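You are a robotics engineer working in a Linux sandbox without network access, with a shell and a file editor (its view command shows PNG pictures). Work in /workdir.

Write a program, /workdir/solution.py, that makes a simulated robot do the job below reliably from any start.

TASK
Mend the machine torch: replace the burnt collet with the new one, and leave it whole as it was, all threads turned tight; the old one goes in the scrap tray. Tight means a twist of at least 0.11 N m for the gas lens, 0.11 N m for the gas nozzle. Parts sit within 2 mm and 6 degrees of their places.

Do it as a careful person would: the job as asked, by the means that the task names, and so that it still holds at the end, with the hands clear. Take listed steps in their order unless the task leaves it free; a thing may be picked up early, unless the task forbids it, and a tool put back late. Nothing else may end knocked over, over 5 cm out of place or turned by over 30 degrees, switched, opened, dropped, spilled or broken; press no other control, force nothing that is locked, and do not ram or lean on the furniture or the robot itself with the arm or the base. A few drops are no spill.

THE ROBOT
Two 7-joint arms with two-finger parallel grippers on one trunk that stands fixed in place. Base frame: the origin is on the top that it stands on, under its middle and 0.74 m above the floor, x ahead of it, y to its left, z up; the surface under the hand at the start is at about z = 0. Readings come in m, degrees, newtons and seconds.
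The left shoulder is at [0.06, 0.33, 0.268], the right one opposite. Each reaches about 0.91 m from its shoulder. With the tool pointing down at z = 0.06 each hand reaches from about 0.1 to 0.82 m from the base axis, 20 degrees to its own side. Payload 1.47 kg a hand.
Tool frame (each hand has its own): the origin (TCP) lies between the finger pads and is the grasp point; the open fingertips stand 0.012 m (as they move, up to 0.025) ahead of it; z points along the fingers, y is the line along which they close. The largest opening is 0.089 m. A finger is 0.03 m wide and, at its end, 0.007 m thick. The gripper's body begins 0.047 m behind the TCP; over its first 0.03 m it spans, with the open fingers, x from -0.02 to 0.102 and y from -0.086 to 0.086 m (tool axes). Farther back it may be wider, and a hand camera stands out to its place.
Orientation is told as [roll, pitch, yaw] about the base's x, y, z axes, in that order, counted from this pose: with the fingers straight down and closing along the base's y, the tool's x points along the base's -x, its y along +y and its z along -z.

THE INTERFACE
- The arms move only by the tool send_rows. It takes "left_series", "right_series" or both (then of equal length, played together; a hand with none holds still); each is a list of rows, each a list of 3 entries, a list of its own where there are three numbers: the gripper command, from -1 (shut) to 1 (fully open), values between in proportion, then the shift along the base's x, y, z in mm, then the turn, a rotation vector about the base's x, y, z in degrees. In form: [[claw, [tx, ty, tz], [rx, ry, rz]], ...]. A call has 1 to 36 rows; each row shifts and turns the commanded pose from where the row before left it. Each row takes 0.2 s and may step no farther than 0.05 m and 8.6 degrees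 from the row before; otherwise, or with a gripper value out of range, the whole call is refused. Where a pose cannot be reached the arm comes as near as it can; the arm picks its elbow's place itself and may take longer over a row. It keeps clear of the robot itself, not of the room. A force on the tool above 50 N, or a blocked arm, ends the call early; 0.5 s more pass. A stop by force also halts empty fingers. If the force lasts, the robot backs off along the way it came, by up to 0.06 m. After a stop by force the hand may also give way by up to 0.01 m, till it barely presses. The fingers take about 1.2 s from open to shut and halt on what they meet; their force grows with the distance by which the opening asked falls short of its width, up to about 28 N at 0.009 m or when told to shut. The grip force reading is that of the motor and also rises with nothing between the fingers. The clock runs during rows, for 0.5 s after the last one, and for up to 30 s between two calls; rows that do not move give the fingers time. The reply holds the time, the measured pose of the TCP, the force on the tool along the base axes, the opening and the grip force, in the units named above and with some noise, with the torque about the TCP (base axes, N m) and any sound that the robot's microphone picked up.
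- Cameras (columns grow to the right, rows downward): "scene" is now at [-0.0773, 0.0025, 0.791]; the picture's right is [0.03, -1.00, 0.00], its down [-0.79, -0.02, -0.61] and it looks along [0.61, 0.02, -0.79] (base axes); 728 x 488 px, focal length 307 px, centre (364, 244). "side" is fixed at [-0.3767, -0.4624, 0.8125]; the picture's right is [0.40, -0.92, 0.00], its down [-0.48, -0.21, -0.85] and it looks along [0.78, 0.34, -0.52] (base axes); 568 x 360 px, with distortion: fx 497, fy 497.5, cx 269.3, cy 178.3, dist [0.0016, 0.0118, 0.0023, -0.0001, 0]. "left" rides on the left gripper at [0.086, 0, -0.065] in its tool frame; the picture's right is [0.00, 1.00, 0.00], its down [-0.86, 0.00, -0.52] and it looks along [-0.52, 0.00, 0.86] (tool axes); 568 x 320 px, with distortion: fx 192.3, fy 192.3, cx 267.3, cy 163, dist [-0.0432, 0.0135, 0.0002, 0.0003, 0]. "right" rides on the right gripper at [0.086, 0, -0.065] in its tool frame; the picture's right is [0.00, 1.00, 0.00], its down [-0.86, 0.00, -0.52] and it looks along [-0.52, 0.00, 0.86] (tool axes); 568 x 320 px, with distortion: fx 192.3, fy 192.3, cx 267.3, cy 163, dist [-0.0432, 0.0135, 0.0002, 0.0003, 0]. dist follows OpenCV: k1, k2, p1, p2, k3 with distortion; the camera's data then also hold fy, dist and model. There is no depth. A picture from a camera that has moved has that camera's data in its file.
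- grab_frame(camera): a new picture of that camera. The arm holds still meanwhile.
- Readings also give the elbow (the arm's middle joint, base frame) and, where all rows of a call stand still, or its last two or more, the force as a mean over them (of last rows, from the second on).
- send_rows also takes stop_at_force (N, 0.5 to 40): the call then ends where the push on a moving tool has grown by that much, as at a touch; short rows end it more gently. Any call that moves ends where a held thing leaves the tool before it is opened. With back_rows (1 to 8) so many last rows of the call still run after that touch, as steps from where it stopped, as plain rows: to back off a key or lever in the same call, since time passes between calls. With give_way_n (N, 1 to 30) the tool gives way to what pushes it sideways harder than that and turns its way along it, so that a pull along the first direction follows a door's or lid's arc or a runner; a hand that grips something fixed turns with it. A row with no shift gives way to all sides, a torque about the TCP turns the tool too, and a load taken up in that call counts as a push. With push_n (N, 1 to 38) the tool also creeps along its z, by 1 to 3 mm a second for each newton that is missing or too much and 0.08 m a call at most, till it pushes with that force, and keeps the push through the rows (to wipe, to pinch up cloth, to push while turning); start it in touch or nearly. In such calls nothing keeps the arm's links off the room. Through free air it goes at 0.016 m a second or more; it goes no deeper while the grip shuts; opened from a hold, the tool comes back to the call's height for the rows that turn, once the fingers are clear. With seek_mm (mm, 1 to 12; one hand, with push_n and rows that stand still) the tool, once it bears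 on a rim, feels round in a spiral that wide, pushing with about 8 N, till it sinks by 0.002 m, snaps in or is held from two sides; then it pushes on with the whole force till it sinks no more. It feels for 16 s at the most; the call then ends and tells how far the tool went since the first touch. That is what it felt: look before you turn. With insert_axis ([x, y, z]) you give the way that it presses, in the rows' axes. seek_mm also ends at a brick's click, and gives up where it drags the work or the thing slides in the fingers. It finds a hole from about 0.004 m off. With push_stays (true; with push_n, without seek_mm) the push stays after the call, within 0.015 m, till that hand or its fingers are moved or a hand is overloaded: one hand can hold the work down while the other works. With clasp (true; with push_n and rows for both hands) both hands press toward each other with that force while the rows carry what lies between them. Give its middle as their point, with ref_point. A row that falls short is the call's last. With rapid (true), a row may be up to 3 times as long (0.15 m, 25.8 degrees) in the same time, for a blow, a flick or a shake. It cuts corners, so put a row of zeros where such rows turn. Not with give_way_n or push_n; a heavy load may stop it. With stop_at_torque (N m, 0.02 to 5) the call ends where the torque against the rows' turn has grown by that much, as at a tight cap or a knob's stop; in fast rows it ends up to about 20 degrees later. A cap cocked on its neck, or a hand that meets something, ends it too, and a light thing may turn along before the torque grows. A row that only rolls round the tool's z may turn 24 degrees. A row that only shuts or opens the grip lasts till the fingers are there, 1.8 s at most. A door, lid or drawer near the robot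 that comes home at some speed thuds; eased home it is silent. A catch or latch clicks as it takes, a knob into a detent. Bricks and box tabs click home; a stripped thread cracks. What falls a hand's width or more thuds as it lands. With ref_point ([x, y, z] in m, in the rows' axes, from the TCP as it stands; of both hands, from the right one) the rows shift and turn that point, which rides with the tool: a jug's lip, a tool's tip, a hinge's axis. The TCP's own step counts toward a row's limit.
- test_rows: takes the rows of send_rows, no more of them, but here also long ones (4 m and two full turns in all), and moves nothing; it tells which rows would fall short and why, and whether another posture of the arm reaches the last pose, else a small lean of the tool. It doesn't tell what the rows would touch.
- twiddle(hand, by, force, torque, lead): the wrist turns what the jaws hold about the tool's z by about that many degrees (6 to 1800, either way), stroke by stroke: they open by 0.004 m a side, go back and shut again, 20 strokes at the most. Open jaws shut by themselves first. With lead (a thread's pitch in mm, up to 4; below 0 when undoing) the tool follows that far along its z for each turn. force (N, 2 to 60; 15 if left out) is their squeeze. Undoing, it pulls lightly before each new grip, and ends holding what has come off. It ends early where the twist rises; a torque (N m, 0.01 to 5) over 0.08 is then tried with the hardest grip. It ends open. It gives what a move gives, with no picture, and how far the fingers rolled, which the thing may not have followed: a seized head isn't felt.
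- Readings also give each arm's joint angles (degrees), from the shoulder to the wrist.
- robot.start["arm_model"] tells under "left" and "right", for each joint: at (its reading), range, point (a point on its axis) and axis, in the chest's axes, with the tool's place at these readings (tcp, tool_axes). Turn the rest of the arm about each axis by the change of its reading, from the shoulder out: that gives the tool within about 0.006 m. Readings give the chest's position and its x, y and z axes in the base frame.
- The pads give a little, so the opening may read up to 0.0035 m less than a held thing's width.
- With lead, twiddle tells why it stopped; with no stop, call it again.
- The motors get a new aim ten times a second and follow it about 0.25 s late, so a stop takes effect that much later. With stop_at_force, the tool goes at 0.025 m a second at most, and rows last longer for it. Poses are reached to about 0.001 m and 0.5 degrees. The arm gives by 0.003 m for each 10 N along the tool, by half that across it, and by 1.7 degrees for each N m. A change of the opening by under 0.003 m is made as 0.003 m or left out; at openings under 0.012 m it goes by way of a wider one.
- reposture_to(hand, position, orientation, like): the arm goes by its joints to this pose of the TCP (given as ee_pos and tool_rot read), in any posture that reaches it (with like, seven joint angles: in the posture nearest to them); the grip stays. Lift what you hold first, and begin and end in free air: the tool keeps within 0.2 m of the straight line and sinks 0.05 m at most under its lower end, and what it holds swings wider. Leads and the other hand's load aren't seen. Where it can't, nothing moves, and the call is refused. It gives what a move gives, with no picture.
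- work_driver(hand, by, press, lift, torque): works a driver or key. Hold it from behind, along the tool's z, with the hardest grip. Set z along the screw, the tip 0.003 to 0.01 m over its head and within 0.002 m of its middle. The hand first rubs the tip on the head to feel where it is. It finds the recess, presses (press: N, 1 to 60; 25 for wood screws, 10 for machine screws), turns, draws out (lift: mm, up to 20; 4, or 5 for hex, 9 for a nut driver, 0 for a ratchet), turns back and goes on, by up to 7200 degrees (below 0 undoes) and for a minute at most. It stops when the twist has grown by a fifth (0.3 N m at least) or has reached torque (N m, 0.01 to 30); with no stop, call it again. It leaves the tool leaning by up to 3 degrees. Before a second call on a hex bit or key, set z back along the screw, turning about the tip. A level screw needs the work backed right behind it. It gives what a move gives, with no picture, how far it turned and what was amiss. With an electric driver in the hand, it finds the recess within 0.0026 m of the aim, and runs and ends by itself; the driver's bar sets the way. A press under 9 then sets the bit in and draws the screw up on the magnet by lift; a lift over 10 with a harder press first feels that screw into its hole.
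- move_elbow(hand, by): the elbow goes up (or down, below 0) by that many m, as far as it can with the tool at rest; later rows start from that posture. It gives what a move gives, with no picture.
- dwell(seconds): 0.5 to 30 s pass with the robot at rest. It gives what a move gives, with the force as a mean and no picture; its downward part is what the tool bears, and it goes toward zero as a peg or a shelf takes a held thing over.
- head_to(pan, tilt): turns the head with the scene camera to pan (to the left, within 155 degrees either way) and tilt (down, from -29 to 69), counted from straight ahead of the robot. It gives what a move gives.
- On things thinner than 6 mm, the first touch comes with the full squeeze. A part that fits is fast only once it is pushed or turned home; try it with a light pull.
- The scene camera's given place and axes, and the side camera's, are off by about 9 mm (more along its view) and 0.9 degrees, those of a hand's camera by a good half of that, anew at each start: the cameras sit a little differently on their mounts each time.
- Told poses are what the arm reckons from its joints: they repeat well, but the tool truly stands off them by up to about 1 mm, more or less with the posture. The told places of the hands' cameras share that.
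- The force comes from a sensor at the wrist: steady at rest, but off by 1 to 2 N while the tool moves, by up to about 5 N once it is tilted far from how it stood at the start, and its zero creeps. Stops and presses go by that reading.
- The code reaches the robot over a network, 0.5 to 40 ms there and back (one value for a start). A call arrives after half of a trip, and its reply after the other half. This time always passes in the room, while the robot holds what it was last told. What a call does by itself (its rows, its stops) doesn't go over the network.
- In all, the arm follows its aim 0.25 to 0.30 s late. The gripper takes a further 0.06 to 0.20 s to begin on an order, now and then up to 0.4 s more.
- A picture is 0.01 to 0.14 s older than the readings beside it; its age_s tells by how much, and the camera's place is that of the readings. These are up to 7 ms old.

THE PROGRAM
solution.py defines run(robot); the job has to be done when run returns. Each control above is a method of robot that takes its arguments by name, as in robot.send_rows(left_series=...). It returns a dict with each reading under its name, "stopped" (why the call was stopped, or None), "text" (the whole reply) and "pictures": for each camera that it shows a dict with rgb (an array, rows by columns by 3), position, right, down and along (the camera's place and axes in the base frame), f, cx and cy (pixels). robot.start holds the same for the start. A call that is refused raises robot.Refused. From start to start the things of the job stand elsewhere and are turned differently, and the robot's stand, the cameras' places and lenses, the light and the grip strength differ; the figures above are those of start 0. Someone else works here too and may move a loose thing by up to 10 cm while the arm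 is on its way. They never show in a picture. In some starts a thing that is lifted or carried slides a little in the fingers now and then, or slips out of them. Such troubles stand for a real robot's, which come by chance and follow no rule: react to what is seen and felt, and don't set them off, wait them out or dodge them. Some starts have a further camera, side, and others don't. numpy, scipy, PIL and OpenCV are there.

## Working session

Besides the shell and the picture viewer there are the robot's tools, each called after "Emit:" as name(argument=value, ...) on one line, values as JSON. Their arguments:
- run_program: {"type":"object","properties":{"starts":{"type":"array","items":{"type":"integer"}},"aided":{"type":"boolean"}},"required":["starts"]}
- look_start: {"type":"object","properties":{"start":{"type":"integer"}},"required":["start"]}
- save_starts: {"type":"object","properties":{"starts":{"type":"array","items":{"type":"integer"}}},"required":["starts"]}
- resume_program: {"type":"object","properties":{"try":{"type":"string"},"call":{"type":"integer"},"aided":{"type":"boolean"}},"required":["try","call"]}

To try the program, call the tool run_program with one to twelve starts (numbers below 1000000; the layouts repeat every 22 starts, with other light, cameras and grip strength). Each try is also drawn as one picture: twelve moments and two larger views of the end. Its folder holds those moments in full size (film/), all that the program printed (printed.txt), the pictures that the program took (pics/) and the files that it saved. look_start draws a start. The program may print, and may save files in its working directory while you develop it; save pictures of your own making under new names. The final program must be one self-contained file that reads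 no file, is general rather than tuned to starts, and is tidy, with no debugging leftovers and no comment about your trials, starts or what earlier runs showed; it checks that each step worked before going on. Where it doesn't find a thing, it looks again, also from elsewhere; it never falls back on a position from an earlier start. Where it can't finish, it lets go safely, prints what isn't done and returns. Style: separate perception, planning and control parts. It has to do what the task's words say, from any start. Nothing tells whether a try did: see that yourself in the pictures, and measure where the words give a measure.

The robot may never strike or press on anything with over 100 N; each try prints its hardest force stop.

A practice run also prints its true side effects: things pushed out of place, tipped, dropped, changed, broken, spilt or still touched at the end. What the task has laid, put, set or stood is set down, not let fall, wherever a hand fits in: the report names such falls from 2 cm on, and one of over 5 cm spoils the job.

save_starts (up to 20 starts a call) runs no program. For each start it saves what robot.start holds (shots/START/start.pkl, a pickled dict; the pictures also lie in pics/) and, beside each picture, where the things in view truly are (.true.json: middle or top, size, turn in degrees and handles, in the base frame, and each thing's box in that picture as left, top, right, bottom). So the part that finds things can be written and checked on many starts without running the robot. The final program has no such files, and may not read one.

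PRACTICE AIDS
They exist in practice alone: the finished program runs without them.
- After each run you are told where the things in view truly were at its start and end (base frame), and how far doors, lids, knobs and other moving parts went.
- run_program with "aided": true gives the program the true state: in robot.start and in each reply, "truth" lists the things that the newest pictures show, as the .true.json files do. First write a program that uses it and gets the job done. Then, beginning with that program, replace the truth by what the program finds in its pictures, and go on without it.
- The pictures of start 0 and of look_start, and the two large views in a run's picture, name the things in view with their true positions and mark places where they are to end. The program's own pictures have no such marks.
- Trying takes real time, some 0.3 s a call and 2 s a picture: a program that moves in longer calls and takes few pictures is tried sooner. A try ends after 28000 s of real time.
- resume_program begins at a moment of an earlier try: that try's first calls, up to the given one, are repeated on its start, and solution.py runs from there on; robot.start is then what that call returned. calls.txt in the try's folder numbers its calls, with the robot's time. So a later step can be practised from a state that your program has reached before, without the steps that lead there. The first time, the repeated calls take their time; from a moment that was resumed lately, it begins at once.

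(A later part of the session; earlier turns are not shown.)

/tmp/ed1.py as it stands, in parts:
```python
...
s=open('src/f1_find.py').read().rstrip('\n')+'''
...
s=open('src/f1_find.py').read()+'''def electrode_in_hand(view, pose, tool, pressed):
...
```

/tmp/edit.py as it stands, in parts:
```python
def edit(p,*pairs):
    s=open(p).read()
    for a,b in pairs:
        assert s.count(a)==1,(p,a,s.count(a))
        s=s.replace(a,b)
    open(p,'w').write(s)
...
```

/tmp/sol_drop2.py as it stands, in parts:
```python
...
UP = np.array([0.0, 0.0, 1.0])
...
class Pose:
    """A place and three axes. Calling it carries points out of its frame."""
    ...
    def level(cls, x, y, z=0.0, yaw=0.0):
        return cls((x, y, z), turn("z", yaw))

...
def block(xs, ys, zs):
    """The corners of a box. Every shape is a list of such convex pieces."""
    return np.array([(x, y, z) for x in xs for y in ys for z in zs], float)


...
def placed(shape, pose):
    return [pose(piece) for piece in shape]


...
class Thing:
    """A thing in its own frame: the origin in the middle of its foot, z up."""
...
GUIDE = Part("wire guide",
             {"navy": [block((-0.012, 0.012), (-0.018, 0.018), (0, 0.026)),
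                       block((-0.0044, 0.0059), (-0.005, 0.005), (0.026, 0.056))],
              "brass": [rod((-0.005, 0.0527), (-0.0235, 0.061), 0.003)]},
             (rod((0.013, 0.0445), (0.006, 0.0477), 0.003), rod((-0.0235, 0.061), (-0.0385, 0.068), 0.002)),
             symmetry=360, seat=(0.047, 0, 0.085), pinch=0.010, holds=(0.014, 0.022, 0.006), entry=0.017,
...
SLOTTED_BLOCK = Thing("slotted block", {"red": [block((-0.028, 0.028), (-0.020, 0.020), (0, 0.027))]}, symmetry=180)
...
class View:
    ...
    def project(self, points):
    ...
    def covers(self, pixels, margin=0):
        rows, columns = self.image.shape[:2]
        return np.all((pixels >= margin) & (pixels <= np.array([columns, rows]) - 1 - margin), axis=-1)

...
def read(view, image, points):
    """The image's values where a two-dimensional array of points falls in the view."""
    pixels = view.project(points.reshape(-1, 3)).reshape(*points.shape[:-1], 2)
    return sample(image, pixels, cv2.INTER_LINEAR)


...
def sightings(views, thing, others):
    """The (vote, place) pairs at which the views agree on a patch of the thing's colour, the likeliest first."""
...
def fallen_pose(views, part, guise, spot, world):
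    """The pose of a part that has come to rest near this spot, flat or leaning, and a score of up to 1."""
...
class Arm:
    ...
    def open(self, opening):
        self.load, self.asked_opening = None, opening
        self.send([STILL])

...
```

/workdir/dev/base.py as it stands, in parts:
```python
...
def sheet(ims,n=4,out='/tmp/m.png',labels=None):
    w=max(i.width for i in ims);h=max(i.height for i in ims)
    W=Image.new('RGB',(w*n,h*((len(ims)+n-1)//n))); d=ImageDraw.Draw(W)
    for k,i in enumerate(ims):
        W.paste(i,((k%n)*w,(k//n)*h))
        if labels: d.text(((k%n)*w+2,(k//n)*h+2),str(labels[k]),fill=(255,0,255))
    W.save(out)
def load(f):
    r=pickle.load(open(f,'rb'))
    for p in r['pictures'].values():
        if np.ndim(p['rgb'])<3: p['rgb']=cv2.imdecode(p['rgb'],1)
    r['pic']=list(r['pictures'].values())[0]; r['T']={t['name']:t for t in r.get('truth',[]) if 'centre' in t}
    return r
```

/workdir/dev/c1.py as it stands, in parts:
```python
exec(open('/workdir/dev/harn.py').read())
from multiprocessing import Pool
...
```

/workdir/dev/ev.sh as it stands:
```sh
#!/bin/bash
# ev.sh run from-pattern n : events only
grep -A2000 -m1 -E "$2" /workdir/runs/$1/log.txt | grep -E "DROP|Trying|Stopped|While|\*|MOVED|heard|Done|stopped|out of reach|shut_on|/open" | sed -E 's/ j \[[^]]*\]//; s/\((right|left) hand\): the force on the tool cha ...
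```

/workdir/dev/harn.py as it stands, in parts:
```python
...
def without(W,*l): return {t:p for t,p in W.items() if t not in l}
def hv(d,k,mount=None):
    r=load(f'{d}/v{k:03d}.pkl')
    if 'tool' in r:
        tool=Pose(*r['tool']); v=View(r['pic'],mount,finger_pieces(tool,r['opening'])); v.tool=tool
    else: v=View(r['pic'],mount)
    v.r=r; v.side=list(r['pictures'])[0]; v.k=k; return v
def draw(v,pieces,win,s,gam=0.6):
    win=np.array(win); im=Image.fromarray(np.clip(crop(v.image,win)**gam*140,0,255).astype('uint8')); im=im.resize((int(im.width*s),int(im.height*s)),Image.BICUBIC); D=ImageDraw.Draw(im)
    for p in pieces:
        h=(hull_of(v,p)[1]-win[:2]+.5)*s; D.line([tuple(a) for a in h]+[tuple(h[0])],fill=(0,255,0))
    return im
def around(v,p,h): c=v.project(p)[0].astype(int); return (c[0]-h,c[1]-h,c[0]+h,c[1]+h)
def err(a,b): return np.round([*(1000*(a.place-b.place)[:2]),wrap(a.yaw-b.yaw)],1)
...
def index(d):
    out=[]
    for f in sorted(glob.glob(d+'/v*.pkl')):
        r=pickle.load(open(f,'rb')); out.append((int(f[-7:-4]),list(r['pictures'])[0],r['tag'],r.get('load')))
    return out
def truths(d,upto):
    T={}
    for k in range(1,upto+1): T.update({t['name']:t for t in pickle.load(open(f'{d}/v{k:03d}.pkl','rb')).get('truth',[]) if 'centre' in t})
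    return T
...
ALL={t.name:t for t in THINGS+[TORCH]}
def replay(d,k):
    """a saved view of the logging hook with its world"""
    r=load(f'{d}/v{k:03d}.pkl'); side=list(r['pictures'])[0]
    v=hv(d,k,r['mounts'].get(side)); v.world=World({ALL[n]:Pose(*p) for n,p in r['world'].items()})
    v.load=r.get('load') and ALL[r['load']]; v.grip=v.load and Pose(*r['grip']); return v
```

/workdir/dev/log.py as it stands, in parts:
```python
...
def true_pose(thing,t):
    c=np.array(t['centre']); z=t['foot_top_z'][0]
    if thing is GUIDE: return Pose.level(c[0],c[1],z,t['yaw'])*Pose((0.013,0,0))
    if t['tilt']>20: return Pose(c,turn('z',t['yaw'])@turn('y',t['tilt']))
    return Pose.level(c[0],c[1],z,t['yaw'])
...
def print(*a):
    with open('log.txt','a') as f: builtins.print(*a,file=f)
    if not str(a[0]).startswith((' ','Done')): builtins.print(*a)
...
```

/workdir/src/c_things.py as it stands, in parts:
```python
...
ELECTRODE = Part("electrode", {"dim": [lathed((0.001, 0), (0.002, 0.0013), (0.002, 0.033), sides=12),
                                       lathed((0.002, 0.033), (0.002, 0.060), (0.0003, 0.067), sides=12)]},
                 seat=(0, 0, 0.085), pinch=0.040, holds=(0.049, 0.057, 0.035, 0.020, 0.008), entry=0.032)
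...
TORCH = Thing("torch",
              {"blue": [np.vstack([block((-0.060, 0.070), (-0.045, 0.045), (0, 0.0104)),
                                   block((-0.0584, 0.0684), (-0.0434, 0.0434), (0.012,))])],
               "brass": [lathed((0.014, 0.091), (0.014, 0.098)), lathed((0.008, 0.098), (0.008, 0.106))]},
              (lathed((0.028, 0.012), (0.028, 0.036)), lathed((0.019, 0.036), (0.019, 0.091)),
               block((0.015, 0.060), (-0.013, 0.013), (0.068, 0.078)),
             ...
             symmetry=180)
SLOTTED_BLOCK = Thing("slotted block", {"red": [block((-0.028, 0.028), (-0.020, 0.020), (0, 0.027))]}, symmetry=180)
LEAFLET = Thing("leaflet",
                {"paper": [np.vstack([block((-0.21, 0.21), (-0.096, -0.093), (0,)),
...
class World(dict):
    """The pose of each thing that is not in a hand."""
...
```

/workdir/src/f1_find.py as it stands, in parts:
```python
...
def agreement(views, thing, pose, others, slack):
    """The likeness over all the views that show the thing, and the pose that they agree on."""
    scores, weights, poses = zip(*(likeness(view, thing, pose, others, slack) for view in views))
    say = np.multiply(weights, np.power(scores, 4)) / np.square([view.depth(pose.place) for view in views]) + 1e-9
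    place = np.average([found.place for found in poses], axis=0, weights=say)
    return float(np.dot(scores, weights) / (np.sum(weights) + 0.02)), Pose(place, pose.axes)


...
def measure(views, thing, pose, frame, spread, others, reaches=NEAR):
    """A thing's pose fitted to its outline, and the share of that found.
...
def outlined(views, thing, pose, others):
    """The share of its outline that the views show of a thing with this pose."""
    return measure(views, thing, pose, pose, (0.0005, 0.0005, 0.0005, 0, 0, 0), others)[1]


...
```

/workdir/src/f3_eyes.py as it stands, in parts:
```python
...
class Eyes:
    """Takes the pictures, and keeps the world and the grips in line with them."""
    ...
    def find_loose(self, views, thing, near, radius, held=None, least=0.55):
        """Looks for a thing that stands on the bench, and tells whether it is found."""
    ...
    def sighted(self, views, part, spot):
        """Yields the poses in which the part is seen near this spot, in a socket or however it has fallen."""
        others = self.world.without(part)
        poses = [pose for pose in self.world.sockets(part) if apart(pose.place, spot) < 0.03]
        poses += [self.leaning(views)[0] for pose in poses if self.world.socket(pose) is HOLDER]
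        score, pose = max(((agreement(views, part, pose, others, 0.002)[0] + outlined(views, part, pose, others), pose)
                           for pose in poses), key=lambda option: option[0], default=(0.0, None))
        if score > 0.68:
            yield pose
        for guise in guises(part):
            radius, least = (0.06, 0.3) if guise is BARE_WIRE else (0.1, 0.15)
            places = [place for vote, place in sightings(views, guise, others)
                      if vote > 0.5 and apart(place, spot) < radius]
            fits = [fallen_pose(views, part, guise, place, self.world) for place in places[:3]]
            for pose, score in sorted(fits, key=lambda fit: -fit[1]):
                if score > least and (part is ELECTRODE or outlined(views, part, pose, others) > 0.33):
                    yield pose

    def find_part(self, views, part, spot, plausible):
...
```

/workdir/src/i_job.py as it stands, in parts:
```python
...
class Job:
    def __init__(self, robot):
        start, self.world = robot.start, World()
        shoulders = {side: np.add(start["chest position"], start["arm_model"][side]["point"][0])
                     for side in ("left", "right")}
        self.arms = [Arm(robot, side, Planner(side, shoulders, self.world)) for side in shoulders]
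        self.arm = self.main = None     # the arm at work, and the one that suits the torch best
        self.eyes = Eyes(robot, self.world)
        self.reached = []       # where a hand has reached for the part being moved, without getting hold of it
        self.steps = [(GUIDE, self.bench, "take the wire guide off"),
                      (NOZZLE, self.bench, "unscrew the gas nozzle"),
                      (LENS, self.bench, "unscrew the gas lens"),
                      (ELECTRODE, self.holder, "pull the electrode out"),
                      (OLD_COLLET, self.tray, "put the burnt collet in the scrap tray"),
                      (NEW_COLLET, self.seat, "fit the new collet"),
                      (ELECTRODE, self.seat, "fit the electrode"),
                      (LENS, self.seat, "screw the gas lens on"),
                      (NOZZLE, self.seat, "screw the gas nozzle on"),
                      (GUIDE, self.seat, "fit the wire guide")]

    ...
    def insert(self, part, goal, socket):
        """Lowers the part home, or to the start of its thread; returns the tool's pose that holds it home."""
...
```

```bash
cd /workdir && cat > dev/q1.py <<'E'
exec(open('/workdir/dev/harn.py').read())
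d='/workdir/runs/037_start19498'
vs=[replay(d,k) for k in (20,21,22)]; W=vs[0].world; t=vs[0].r['T']['wire guide']; print(t, [ (v.r['T'].get('slotted block') or {}).get('centre') for v in vs], W[SLOTTED_BLOCK].place, W[SLOTTED_BLOCK].yaw, GUIDE in W)
others=W.without(GUIDE); s=sightings(vs,GUIDE,others); print(s)
ims=[]
for vote,spot in s[:1]:
    pose,score=fallen_pose(vs,GUIDE,GUIDE,spot,W); print(pose.place,pose.axes,score,outlined(vs,GUIDE,pose,others))
    for v in vs: ims.append(draw(v,placed(GUIDE.shape,pose)+placed(SLOTTED_BLOCK.shape,W[SLOTTED_BLOCK]),around(v,t['centre'],60),3.5))
    for v in vs: ims.append(draw(v,[],around(v,t['centre'],60),3.5))
sheet(ims,3)
E
OMP_NUM_THREADS=1 python3 dev/q1.py
```

```text
{'name': 'wire guide', 'centre': [0.48, -0.198, 0.018], 'size': [0.053, 0.036, 0.07], 'yaw': 85.0, 'tilt': 90, 'foot_top_z': [0.0, 0.036]} [[0.45, -0.175, 0.014], [0.45, -0.175, 0.014], [0.45, -0.175, 0.014]] [ 0.4479 -0.1745 -0.    ] 8.538122737030719 False
[(np.float32(0.968), array([ 0.4989, -0.1882,  0.02  ])), (np.float32(0.18802562), array([ 0.634 , -0.4834,  0.0238])), (np.float32(0.1850519), array([ 0.4502, -0.655 ,  0.012 ])), (np.float32(0.1435826), array([ 0.4111, -0.7828,  0.0106])), (np.float32(0.1015948), array([ 0.4207, -0.2228,  0.1405])), (np.float32(0.08342858), array([ 0.5187, -0.4294,  0.0779]))]
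[ 0.5166 -0.1885  0.018 ] [[ 0.1016 -0.     -0.9948]
 [ 0.9948  0.      0.1016]
 [-0.     -1.     -0.    ]] 0.019996115741496293 0.7742782152230971
```

View /tmp/m.png

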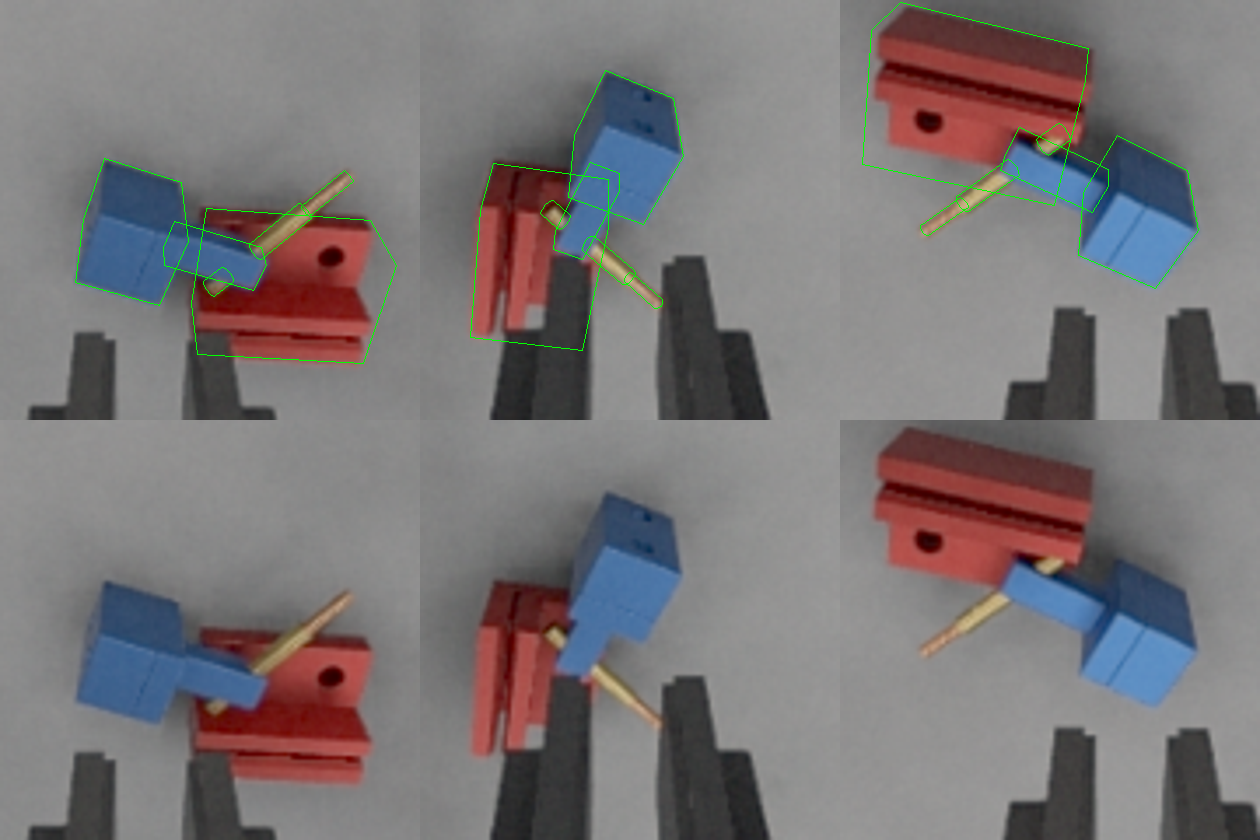

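```bash
cd /workdir && cat > dev/q2.py <<'E'
exec(open('/workdir/dev/harn.py').read())
d='/workdir/runs/037_start19498'
idx=[k for k,s,t,l in index(d) if t=='look_at']
P=Pose.level(0.45,-0.175,0,9)
vs=[replay(d,k) for k in idx]
vs=[v for v in vs if v.covers(v.project(P.place)[0],30)]
vs.sort(key=lambda v:np.linalg.norm(v.camera.place-P.place)); vs=vs[:12]
print(vs[0].r['T']['slotted block'])
def mk(b,y0,y1,h=0.027): return Thing('s',{'red':[block((-0.028,0.028),(-0.02,0.02),(0,b)),block((-0.028,0.028),(y0,y1),(0,h))]},symmetry=180)
res=[]
for b in (0.003,0.005,0.007):
  for y in (0.005,0.007,0.009):
    th=mk(b,-y,y); p,s=measure(vs,th,P,P,(0.001,0.001,0,0,0,1),{}); res.append((s,b,y,p))
for r in sorted(res,key=lambda r:-r[0]): print(r[:3],r[3].place)
s,b,y,p=max(res,key=lambda r:r[0]); th=mk(b,-y,y)
sheet([draw(v,placed(th.shape,p),around(v,P.place+0.01*UP,50),3) for v in vs],4)
E
OMP_NUM_THREADS=1 python3 dev/q2.py
```

```text
{'name': 'slotted block', 'centre': [0.45, -0.175, 0.014], 'size': [0.056, 0.041, 0.028], 'yaw': 10.0, 'tilt': 0, 'foot_top_z': [0.0, 0.028]}
(np.float64(0.4630404463040446), 0.005, 0.009) [ 0.4504 -0.1752  0.    ]
(np.float64(0.4605439144003567), 0.007, 0.009) [ 0.4504 -0.1754  0.    ]
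(np.float64(0.4450651769087523), 0.003, 0.009) [ 0.4504 -0.1752  0.    ]
(np.float64(0.4145437702640111), 0.007, 0.007) [ 0.4502 -0.1748  0.    ]
(np.float64(0.37829099307159353), 0.005, 0.007) [ 0.4501 -0.1748  0.    ]
(np.float64(0.3606853020739405), 0.003, 0.007) [ 0.4501 -0.1749  0.    ]
(np.float64(0.3531009506564056), 0.007, 0.005) [ 0.4506 -0.1763  0.    ]
(np.float64(0.2967557251908397), 0.003, 0.005) [ 0.4507 -0.1764  0.    ]
(np.float64(0.29420018709073903), 0.005, 0.005) [ 0.4507 -0.1766  0.    ]
```

View /tmp/m.png

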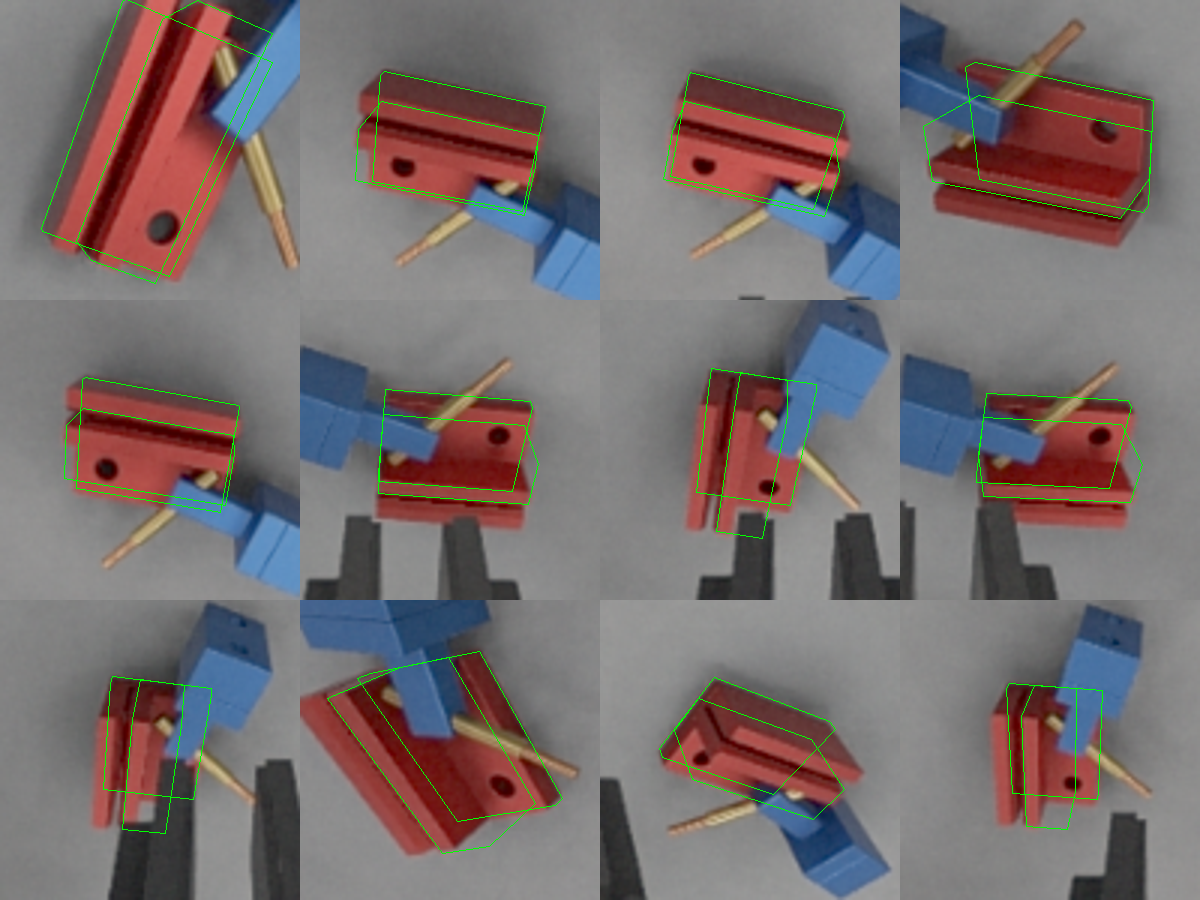

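```bash
cd /workdir && python3 - <<'E'
s=open('dev/q2.py').read()
s=s[:s.index('def mk')]+'''
def mk(b,y0,xf,h=0.028): return Thing('s',{'red':[block((-0.028,0.028),(y0,0.0205),(0,h)),block((-xf,xf),(-0.0205,y0),(0,b))]})
res=[]
for b in (0.004,0.006,0.008):
  for y in (0.001,0.003,0.005):
   for xf in (0.023,0.025):
    th=mk(b,y,xf); p,s=measure(vs,th,P,P,(0.001,0.001,0,0,0,1),{}); res.append((s,b,y,xf,p))
for r in sorted(res,key=lambda r:-r[0])[:8]: print(r[:4],r[4].place)
s,b,y,xf,p=max(res,key=lambda r:r[0]); th=mk(b,y,xf)
sheet([draw(v,placed(th.shape,p),around(v,P.place+0.01*UP,50),3) for v in vs],4)
'''
open('dev/q2.py','w').write(s)
E
OMP_NUM_THREADS=1 python3 dev/q2.py
```

```text
{'name': 'slotted block', 'centre': [0.45, -0.175, 0.014], 'size': [0.056, 0.041, 0.028], 'yaw': 10.0, 'tilt': 0, 'foot_top_z': [0.0, 0.028]}
(np.float64(0.49628597957288767), 0.008, 0.003, 0.025) [ 0.4502 -0.1752  0.    ]
(np.float64(0.48580735225686367), 0.008, 0.003, 0.023) [ 0.4503 -0.1752  0.    ]
(np.float64(0.4793038570084666), 0.008, 0.001, 0.023) [ 0.4503 -0.175   0.    ]
(np.float64(0.47634660421545666), 0.008, 0.001, 0.025) [ 0.4502 -0.1751  0.    ]
(np.float64(0.47449695835283107), 0.006, 0.003, 0.023) [ 0.4503 -0.1751  0.    ]
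(np.float64(0.46932084309133487), 0.004, 0.003, 0.025) [ 0.4503 -0.1751  0.    ]
(np.float64(0.46885245901639344), 0.004, 0.003, 0.023) [ 0.4503 -0.1751  0.    ]
(np.float64(0.4678942398489141), 0.004, 0.001, 0.025) [ 0.4502 -0.175   0.    ]
```

View /tmp/m.png

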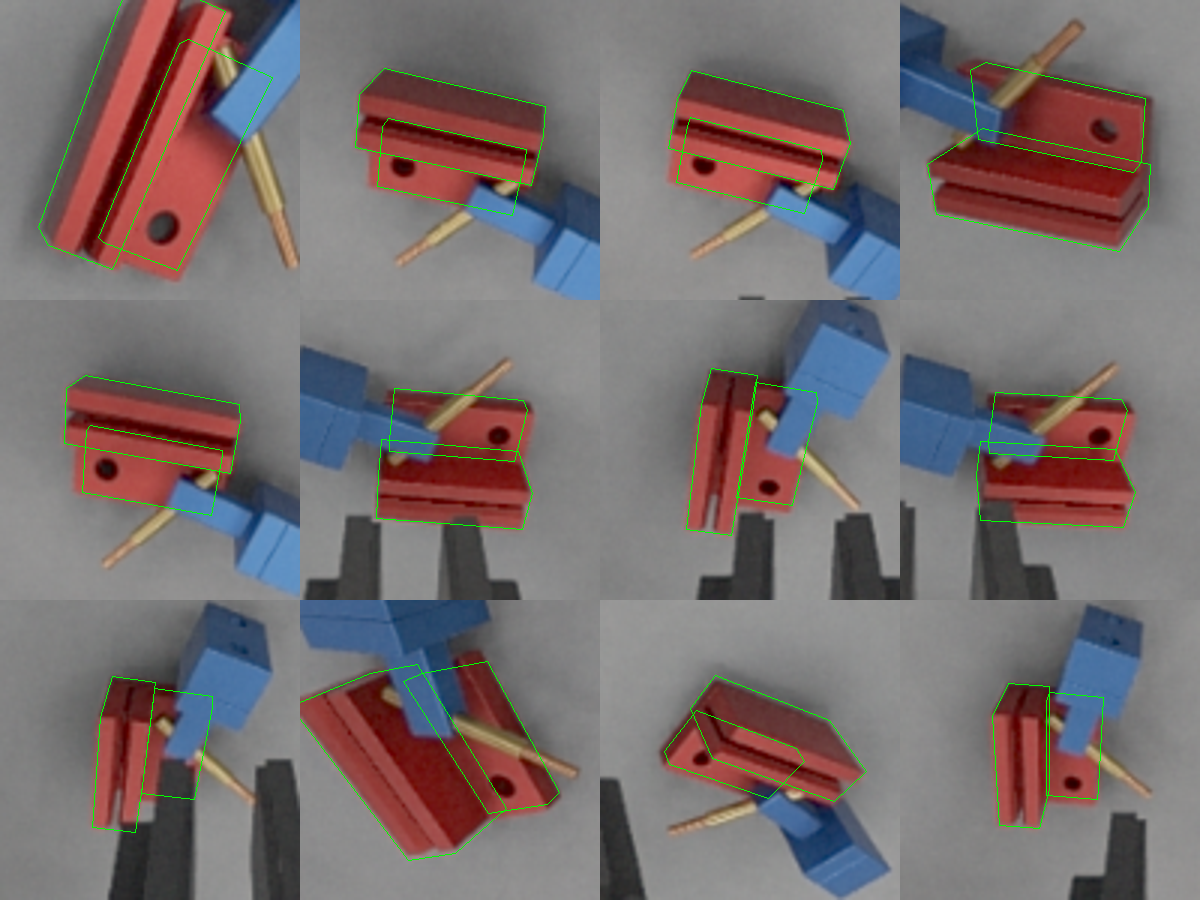

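```bash
cd /workdir && python3 - <<'E'
import sys; sys.path.insert(0,'dev')
from edit import *
edit('src/c_things.py',('''SLOTTED_BLOCK = Thing("slotted block", {"red": [block((-0.028, 0.028), (-0.020, 0.020), (0, 0.027))]}, symmetry=180)
''','''SLOTTED_BLOCK = Thing("slotted block", {"red": [block((-0.028, 0.028), (0.003, 0.0205), (0, 0.028)),
                                                block((-0.028, 0.028), (-0.0205, 0.003), (0, 0.006))]})
'''))
edit('src/f3_eyes.py',('''                if score > least and (part is ELECTRODE or outlined(views, part, pose, others) > 0.33):
                    yield pose
''','''                if (score > least if part is ELECTRODE
                        else outlined(views, part, pose, others) > (0.33 if score > least else 0.65)):
                    yield pose
'''))
E
cat > dev/c2.py <<'E'
exec(open('/workdir/dev/harn.py').read())
from multiprocessing import Pool
cv2.setNumThreads(1)
def one(d):
    idx=index(d); use=[k for k,s,t,l in idx if t=='use'][:5]; T=truths(d,max(use)+3)
    if 'slotted block' not in T: return None
    nxt=load(f'{d}/v{max(use)+1:03d}.pkl'); vs=[hv(d,k,nxt['mounts'][idx[k-1][1]]) for k in use]
    ov=hv(d,min(use)-1,nxt['mounts']['scene'])
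    W=World({ALL[n]:Pose(*p) for n,p in nxt['world'].items() if n not in('slotted block','new collet')})
    e=Eyes(None,W); ok=e.find_loose([ov,*vs],SLOTTED_BLOCK,W[TORCH].place,0.5); tp=true_pose(SLOTTED_BLOCK,T['slotted block'])
    if not ok: return d[-10:]+' NOT FOUND'
    p=W[SLOTTED_BLOCK]; o=W.without(SLOTTED_BLOCK)
    return f"{d[-10:]} {err(p,tp)} {agreement([ov,*vs],SLOTTED_BLOCK,p,o,0.004)[0]:.2f} flipped {agreement([ov,*vs],SLOTTED_BLOCK,p*Pose.level(0,0,0,180),o,0.006)[0]:.2f}"
R=sorted(d for p in ('035','036','037') for d in glob.glob(f'/workdir/runs/{p}_start*'))
with Pool(2) as p:
    for t in p.imap(one,R):
        if t: print(t,flush=True)
E
OMP_NUM_THREADS=1 python3 dev/c2.py 2>&1 | sed 's/  */ /g' | tail -40;  OMP_NUM_THREADS=1 python3 dev/q1.py | tail -3
```

```text
5_start800 [ 0.9 -2.6 0.5] 0.85 flipped 0.67
5_start801 [-0.2 -0.8 -0.1] 0.73 flipped 0.54
5_start802 [-0.7 -1.5 0.2] 0.88 flipped 0.67
5_start803 [-1.6 -1.4 0.2] 0.87 flipped 0.69
5_start804 [-2. -3.7 -0.4] 0.89 flipped 0.69
5_start805 [-1.2 -2.9 0. ] 0.90 flipped 0.69
5_start806 [-1.6 1.1 -0.3] 0.91 flipped 0.69
5_start807 [-0.6 1.7 -0.3] 0.88 flipped 0.65
5_start808 [ 0. -2.6 0. ] 0.86 flipped 0.65
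5_start809 [-0.1 -3.4 -0.2] 0.88 flipped 0.67
5_start810 [ 0. -0.9 -0.1] 0.85 flipped 0.67
5_start811 [-1.5 2.8 0.2] 0.90 flipped 0.71
6_start812 [-1.8 -1.7 0.3] 0.88 flipped 0.68
6_start813 [-2.5 -2.1 -0.7] 0.90 flipped 0.68
6_start814 [-1.8 -0.2 -1.6] 0.89 flipped 0.68
6_start815 [-0.2 -2.6 -0.4] 0.89 flipped 0.68
6_start816 [ 0.3 0.1 -0.3] 0.91 flipped 0.69
6_start817 [-1.2 -1.5 -0. ] 0.88 flipped 0.68
6_start818 [-0.1 -1. -0.6] 0.88 flipped 0.68
6_start819 [-1.3 1.3 -0.6] 0.90 flipped 0.70
6_start820 [-2.2 -1.3 0.1] 0.88 flipped 0.68
6_start821 [-3. 0.4 -0.8] 0.89 flipped 0.69
6_start822 [-1.2 -1.5 0.2] 0.89 flipped 0.70
6_start823 [-1.3 -0.5 0.1] 0.72 flipped 0.57
tart170376 [ 0.6 -3.6 0.6] 0.88 flipped 0.68
tart187706 [-4. -1.8 1.1] 0.92 flipped 0.70
start19498 [-2.2 -0.6 -0.9] 0.89 flipped 0.67
_start2014 [-1. 1. -1.] 0.89 flipped 0.67
tart204044 [-2.4 -0.3 -0.2] 0.87 flipped 0.68
tart307150 [-3.1 -1.2 -0.3] 0.90 flipped 0.70
tart528438 [-2.2 0.7 -0.5] 0.91 flipped 0.68
start54872 [-0. -2.4 -0. ] 0.90 flipped 0.69
tart571565 [-0.2 2. -0.7] 0.90 flipped 0.71
tart799130 [-0.2 0.7 -1.7] 0.90 flipped 0.69
tart872289 [ 0.7 -1.9 0.5] 0.88 flipped 0.68
tart979457 [ 0. -1.6 -0.5] 0.89 flipped 0.67
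[ 0.5165 -0.1883  0.018 ] [[ 0.0897 -0.     -0.996 ]
 [ 0.996   0.      0.0897]
 [-0.     -1.     -0.    ]] 0.5740664374728991 0.7178030303030303
```

```bash
cd /workdir && for r in 037_start528438 037_start187706 037_start54872; do echo "== $r"; dev/ev.sh $r "held thing left" 42 165 | grep -v -E "KNOCK|/open" | sed -E 's/stopped in row ([0-9]+) \((right|left) hand\): the held.*/LEFT \1/; s/ F \[[^]]*\]//'; done | cut -c1-150
```

```text
== 037_start528438
      r travel/go/follow 11 t 260.8 p [0.51, -0.0192, 0.2057] r [-0.2, 0.1, -150.5] w 0.0 heard: thud | LEFT 8
Trying again, since the electrode has left the fingers.
   * find_part True electrode at [ 0.5416 -0.0217  0.032 ] yaw -177.5 lean 90.0 ERR [-2.8 -0.2  0. ] tyaw -87.0 ttilt 90
      r pick/feel/follow 4 t 326.5 p [0.4965, -0.0248, 0.0584] r [0.1, 19.9, -177.2] w 0.0241 stopped in row 4 TOUCH
      r transfer/pick/shut_on 1 t 327.9 p [0.4964, -0.0248, 0.0583] r [0.1, 19.9, -177.2] w 0.0041 
      r put/feel/follow 11 t 342.6 p [0.2963, -0.2122, 0.0287] r [0.2, 19.9, -57.2] w 0.0041 stopped in row 7 TOUCH
   * find_part True electrode at [ 0.2725 -0.1722  0.002 ] yaw -63.9 lean 90.0 ERR [ 1.3 -0.6  0. ] tyaw 32.0 ttilt 90
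      r pick/feel/follow 4 t 394.2 p [0.3023, -0.2209, 0.0291] r [0.4, 45.0, -57.4] w 0.0241 stopped in row 4 TOUCH
      r transfer/pick/shut_on 1 t 395.6 p [0.3023, -0.2209, 0.029] r [0.4, 45.0, -57.4] w 0.0041 
   * check_grip None electrode at [ 0.5101 -0.0176  0.0824] yaw 104.8 lean 0.2 ERR [1.  0.5 0.9] tyaw -90.0 ttilt 0
   * refine True spares holder at [ 0.4599 -0.019   0.    ] yaw -0.4 lean 0.0 ERR [-0.1  1.   0. ] tyaw 0.0 ttilt 0
   * check_grip None electrode at [ 0.5102 -0.0197  0.049 ] yaw 104.4 lean 0.2 ERR [0.1 0.4 1.5] tyaw -90.0 ttilt 0
   * refine True spares holder at [ 0.4592 -0.0189  0.    ] yaw -0.6 lean 0.0 ERR [-0.8  1.1  0. ] tyaw 0.0 ttilt 0
      r insert/feel/follow 9 t 419.6 p [0.516, -0.0451, 0.0644] r [-0.2, -44.8, 104.5] w 0.0041 stopped in row 7 TOUCH
Done: pull the electrode out.
   * refine True torch at [ 0.6503 -0.0246  0.    ] yaw -0.8 lean 0.0 ERR [0.3 0.4]
      r transfer/pick/shut_on 1 t 435.2 p [0.6502, -0.0245, 0.1329] r [-0.1, 0.0, -150.6] w 0.0126 
   * check_grip None burnt collet at [0.4394 0.103  0.0821] yaw 60.2 lean 0.4 ERR [ 0.5 -0.   0.6] tyaw 71.0 ttilt 1
   * refine True scrap tray at [ 0.4402  0.0999 -0.    ] yaw -0.4 lean 0.0 ERR [ 0.2 -0.1 -0.5] tyaw 0.0 ttilt 0
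      r put/feel/follow 11 t 447.6 p [0.4394, 0.1003, 0.0512] r [0.0, 0.1, -89.8] w 0.0126 stopped in row 6 TOUCH
Done: put the burnt collet in the scrap tray.
   * refine True new collet at [0.5643 0.0257 0.    ] yaw 0.0 lean 0.0 ERR [ 0.3  0.7 -0.5] tyaw -105.0 ttilt 0
      r transfer/pick/shut_on 1 t 458.2 p [0.5643, 0.0256, 0.0473] r [0.0, 0.0, -149.7] w 0.0133 
   * check_grip None new collet at [ 0.6507 -0.0239  0.131 ] yaw -0.5 lean 0.4 ERR [ 0.7 -0.1  0.5] tyaw -106.0 ttilt 1
   * refine True torch at [ 0.651  -0.0245  0.    ] yaw -0.6 lean 0.0 ERR [1.  0.5]
      r insert/feel/follow 12 t 466.3 p [0.6511, -0.0247, 0.1517] r [-0.4, 0.2, -150.5] w 0.0129 stopped in row 6 TOUCH
      r put/insert/seek 2 t 474.3 p [0.6499, -0.0253, 0.1332] r [-0.3, 1.0, -149.8] w 0.0129 the right tool went since the first touch: [-0.0013, 
Done: fit the new collet.
   * refine True spares holder at [ 0.46   -0.0191  0.    ] yaw -0.6 lean 0.0 ERR [0.  0.9 0. ] tyaw 0.0 ttilt 0
   * measure_lean True electrode at [ 0.5095 -0.0191  0.006 ] yaw -0.5 lean 4.9 ERR [ 0.6 -0.  -0.6] tyaw -90.0 ttilt 5
      r transfer/pick/shut_on 1 t 492.7 p [0.5133, -0.0228, 0.07] r [2.7, -4.2, 104.2] w 0.0041 
Trying again, since the electrode has left the fingers.
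== 037_start187706
      r travel/go/follow 11 t 266.0 p [0.228, 0.0407, 0.1962] r [0.1, 0.0, -119.2] w 0.0 heard: thud | LEFT 9
Trying again, since the electrode has left the fingers.
   * find_part True electrode at [ 0.2434 -0.0106  0.002 ] yaw 51.0 lean 90.0 ERR [2.4 0.3 0. ] tyaw 143.0 ttilt 90
      r pick/feel/follow 4 t 334.8 p [0.2797, 0.0381, 0.0294] r [0.0, -35.2, -126.7] w 0.0096 stopped in row 4 TOUCH
      r transfer/pick/shut_on 1 t 336.1 p [0.2797, 0.038, 0.0294] r [0.0, -35.2, -126.7] w 0.0036 
      r travel/go/follow 32 t 339.9 p [0.28, 0.0391, 0.0931] r [0.2, -19.5, -126.6] w 0.0 heard: thud | LEFT 5
Trying again, since the electrode has left the fingers.
   * find_part True electrode at [ 0.2046 -0.0383  0.002 ] yaw 38.9 lean 90.0 ERR [3.7 0.7 0. ] tyaw -52.0 ttilt 90
      r pick/feel/follow 4 t 413.4 p [0.2334, -0.0154, 0.0254] r [-0.1, 0.1, -140.7] w 0.01 stopped in row 4 TOUCH
      r transfer/pick/shut_on 1 t 414.8 p [0.2331, -0.014, 0.0257] r [-0.3, 0.2, -140.8] w 0.004 
   * MISSES gas nozzle at [ 0.3664 -0.1376  0.    ] yaw -105.0 lean 0.0 ERR [ 0.4 -0.6  0. ] tyaw -84.0 ttilt 0
   * find_loose False gas nozzle at [ 0.3664 -0.1376  0.    ] yaw -105.0 lean 0.0 ERR [ 0.4 -0.6  0. ] tyaw -84.0 ttilt 0
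      r put/feel/follow 11 t 429.2 p [0.4511, -0.5002, 0.0258] r [-0.2, 0.2, 69.4] w 0.004 stopped in row 6 TOUCH
   * find_part True electrode at [ 0.4654 -0.4661  0.002 ] yaw -113.0 lean 90.0 ERR [ 1.1 -2.6  0. ] tyaw 159.0 ttilt 90
      r pick/feel/follow 4 t 473.1 p [0.447, -0.5193, 0.0283] r [0.1, 45.3, -108.9] w 0.024 stopped in row 4 TOUCH
      r transfer/pick/shut_on 1 t 474.5 p [0.447, -0.5193, 0.0283] r [0.1, 45.2, -108.9] w 0.004 
   * check_grip None electrode at [0.2309 0.0423 0.0802] yaw 150.9 lean 0.8 ERR [0.5 0.  0.7] tyaw 47.0 ttilt 2
   * refine True spares holder at [0.23   0.0901 0.    ] yaw -89.1 lean 0.0 ERR [-0.   0.1  0. ] tyaw -90.0 ttilt 0
   * check_grip None electrode at [0.2319 0.0411 0.0482] yaw 150.9 lean 0.8 ERR [0.5 0.8 1.7] tyaw 47.0 ttilt 2
   * refine True spares holder at [0.2294 0.0899 0.    ] yaw -89.0 lean 0.0 ERR [-0.6 -0.1  0. ] tyaw -90.0 ttilt 0
      r insert/feel/follow 20 t 493.7 p [0.2539, 0.027, 0.0884] r [-0.9, -44.6, 151.6] w 0.004 stopped in row 14 TOUCH
   * check_grip None electrode at [0.2318 0.0407 0.0495] yaw 150.9 lean 0.8 ERR [0.3 0.4 2. ] tyaw 47.0 ttilt 2
   * refine True spares holder at [0.2298 0.0898 0.    ] yaw -89.0 lean 0.0 ERR [-0.2 -0.2  0. ] tyaw -90.0 ttilt 0
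      r insert/feel/follow 21 t 500.5 p [0.2541, 0.0267, 0.0886] r [-1.0, -44.6, 151.7] w 0.004 stopped in row 16 TOUCH
   * check_grip None electrode at [0.2318 0.0404 0.0497] yaw 150.9 lean 0.8 ERR [0.4 0.2 2.2] tyaw 47.0 ttilt 2
   * refine True spares holder at [0.2296 0.0899 0.    ] yaw -89.1 lean 0.0 ERR [-0.4 -0.1  0. ] tyaw -90.0 ttilt 0
      r insert/feel/follow 21 t 507.3 p [0.2558, 0.0252, 0.0886] r [-1.0, -44.6, 151.7] w 0.004 stopped in row 15 TOUCH
   * check_grip None electrode at [0.2312 0.0406 0.0496] yaw 150.9 lean 0.8 ERR [0.8 0.4 1.1] tyaw 47.0 ttilt 2
   * refine True spares holder at [0.2296 0.0898 0.    ] yaw -89.0 lean 0.0 ERR [-0.4 -0.2  0. ] tyaw -90.0 ttilt 0
      r insert/feel/follow 21 t 514.2 p [0.2521, 0.0281, 0.0885] r [-1.0, -44.6, 151.7] w 0.004 stopped in row 16 TOUCH
   * check_grip None electrode at [0.2318 0.0403 0.0496] yaw 151.0 lean 0.8 ERR [0.4 0.  1.1] tyaw 47.0 ttilt 1
   * refine True spares holder at [0.2299 0.0898 0.    ] yaw -89.2 lean 0.0 ERR [-0.1 -0.2  0. ] tyaw -90.0 ttilt 0
      r insert/feel/follow 20 t 520.8 p [0.258, 0.0252, 0.0885] r [-1.0, -44.6, 151.7] w 0.004 stopped in row 15 TOUCH
   * check_grip None electrode at [0.2318 0.0393 0.049 ] yaw 151.0 lean 0.8 ERR [0.4 0.  1.5] tyaw 47.0 ttilt 0
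   * refine True spares holder at [0.2299 0.0896 0.    ] yaw -89.0 lean 0.0 ERR [-0.1 -0.4  0. ] tyaw -90.0 ttilt 0
      r insert/feel/follow 21 t 527.7 p [0.2511, 0.0297, 0.0884] r [-1.0, -44.6, 151.7] w 0.004 stopped in row 16 TOUCH
== 037_start54872
      r travel/go/follow 11 t 305.7 p [0.6498, -0.0745, 0.1777] r [-0.1, 0.1, -150.2] w 0.0 heard: thud | LEFT 9
Trying again, since the new collet has left the fingers.
   * find_part True new collet at [ 0.6136 -0.0104  0.0042] yaw 109.5 lean 84.0 ERR [1.5 0.1 0.8] tyaw -148.0 ttilt 85
      r transfer/pick/shut_on 1 t 362.4 p [0.6085, 0.0047, 0.0256] r [-0.2, 0.1, -70.1] w 0.0122 
      r put/feel/follow 11 t 376.4 p [0.2686, -0.1907, 0.0257] r [-0.1, -0.1, 139.8] w 0.0122 stopped in row 6 TOUCH
   * find_part True new collet at [ 0.257  -0.1802  0.0042] yaw -41.8 lean 84.0 ERR [ 0.5 -0.5  0.8] tyaw 62.0 ttilt 85
      r pick/feel/follow 6 t 423.4 p [0.2826, -0.2027, 0.0282] r [0.3, 45.1, -41.5] w 0.0319 stopped in row 6 TOUCH
      r transfer/pick/shut_on 1 t 424.8 p [0.2827, -0.2028, 0.0284] r [0.3, 45.1, -41.5] w 0.0122 
   * check_grip None new collet at [ 0.5299 -0.1941  0.081 ] yaw 90.4 lean 0.6 ERR [ 0.9 -0.9  0.5] tyaw -112.0 ttilt 1
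      r put/feel/follow 11 t 443.5 p [0.5296, -0.214, 0.0369] r [-0.3, -39.2, 90.2] w 0.0122 stopped in row 6 TOUCH
   * refine True new collet at [ 0.5305 -0.1934  0.    ] yaw 90.0 lean 0.0 ERR [ 1.5 -0.4 -0.5] tyaw -113.0 ttilt 0
      r transfer/pick/shut_on 1 t 457.9 p [0.5302, -0.1934, 0.0466] r [0.3, 0.1, -164.7] w 0.0129 
      r move/go/follow 2 t 460.3 p [0.5308, -0.1934, 0.0805] r [0.3, 0.1, -164.7] w 0.0 LEFT 2
Trying again, since the new collet has left the fingers.
   * find_part True new collet at [ 0.5318 -0.1937  0.    ] yaw 23.9 lean 0.0 ERR [ 0.8 -0.7 -0.5] tyaw -88.0 ttilt 0
   * refine True new collet at [ 0.532  -0.1937  0.    ] yaw 23.9 lean 0.0 ERR [ 1.  -0.7 -0.5] tyaw -88.0 ttilt 0
      r transfer/pick/shut_on 1 t 508.9 p [0.5317, -0.1935, 0.0469] r [-0.1, 0.0, -171.1] w 0.0129 
   * check_grip None new collet at [ 0.6499 -0.0752  0.1308] yaw 44.8 lean 0.3 ERR [-0.2 -0.3  0.3] tyaw -68.0 ttilt 0
   * refine True torch at [ 0.651  -0.0749  0.    ] yaw 0.0 lean 0.0 ERR [1.  0.1]
      r insert/feel/follow 12 t 518.3 p [0.651, -0.0748, 0.133] r [0.0, 0.1, -149.7] w 0.0129 stopped in row 11 TOUCH
Done: fit the new collet.
   * refine True spares holder at [ 0.4607 -0.0705  0.    ] yaw 0.0 lean 0.0 ERR [ 0.7 -0.5  0. ] tyaw 0.0 ttilt 0
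   * measure_lean True electrode at [ 0.5106 -0.0704  0.006 ] yaw 0.0 lean 0.4 ERR [ 1.4  0.4 -0.5] tyaw 1.0 ttilt 0
      r transfer/pick/shut_on 1 t 533.7 p [0.5099, -0.071, 0.0704] r [-0.2, 0.4, -149.8] w 0.0042 
   * check_grip None electrode at [ 0.6503 -0.0749  0.1426] yaw 0.2 lean 0.2 ERR [ 0.2 -0.1  0.1] tyaw 0.0 ttilt 0
   * refine True torch at [ 0.6506 -0.0749  0.    ] yaw -0.3 lean 0.0 ERR [0.6 0.1]
      r insert/feel/follow 11 t 548.0 p [0.6506, -0.0745, 0.149] r [-0.1, 0.2, -150.3] w 0.0042 stopped in row 9 TOUCH
Done: fit the electrode.
   * refine True gas lens at [0.2521 0.069  0.    ] yaw 30.0 lean 0.0 ERR [ 0.1 -0.   0. ] tyaw 35.0 ttilt 0
      r transfer/pick/shut_on 1 t 560.5 p [0.2515, 0.0686, 0.0298] r [-0.1, 0.1, -120.0] w 0.0224 
```

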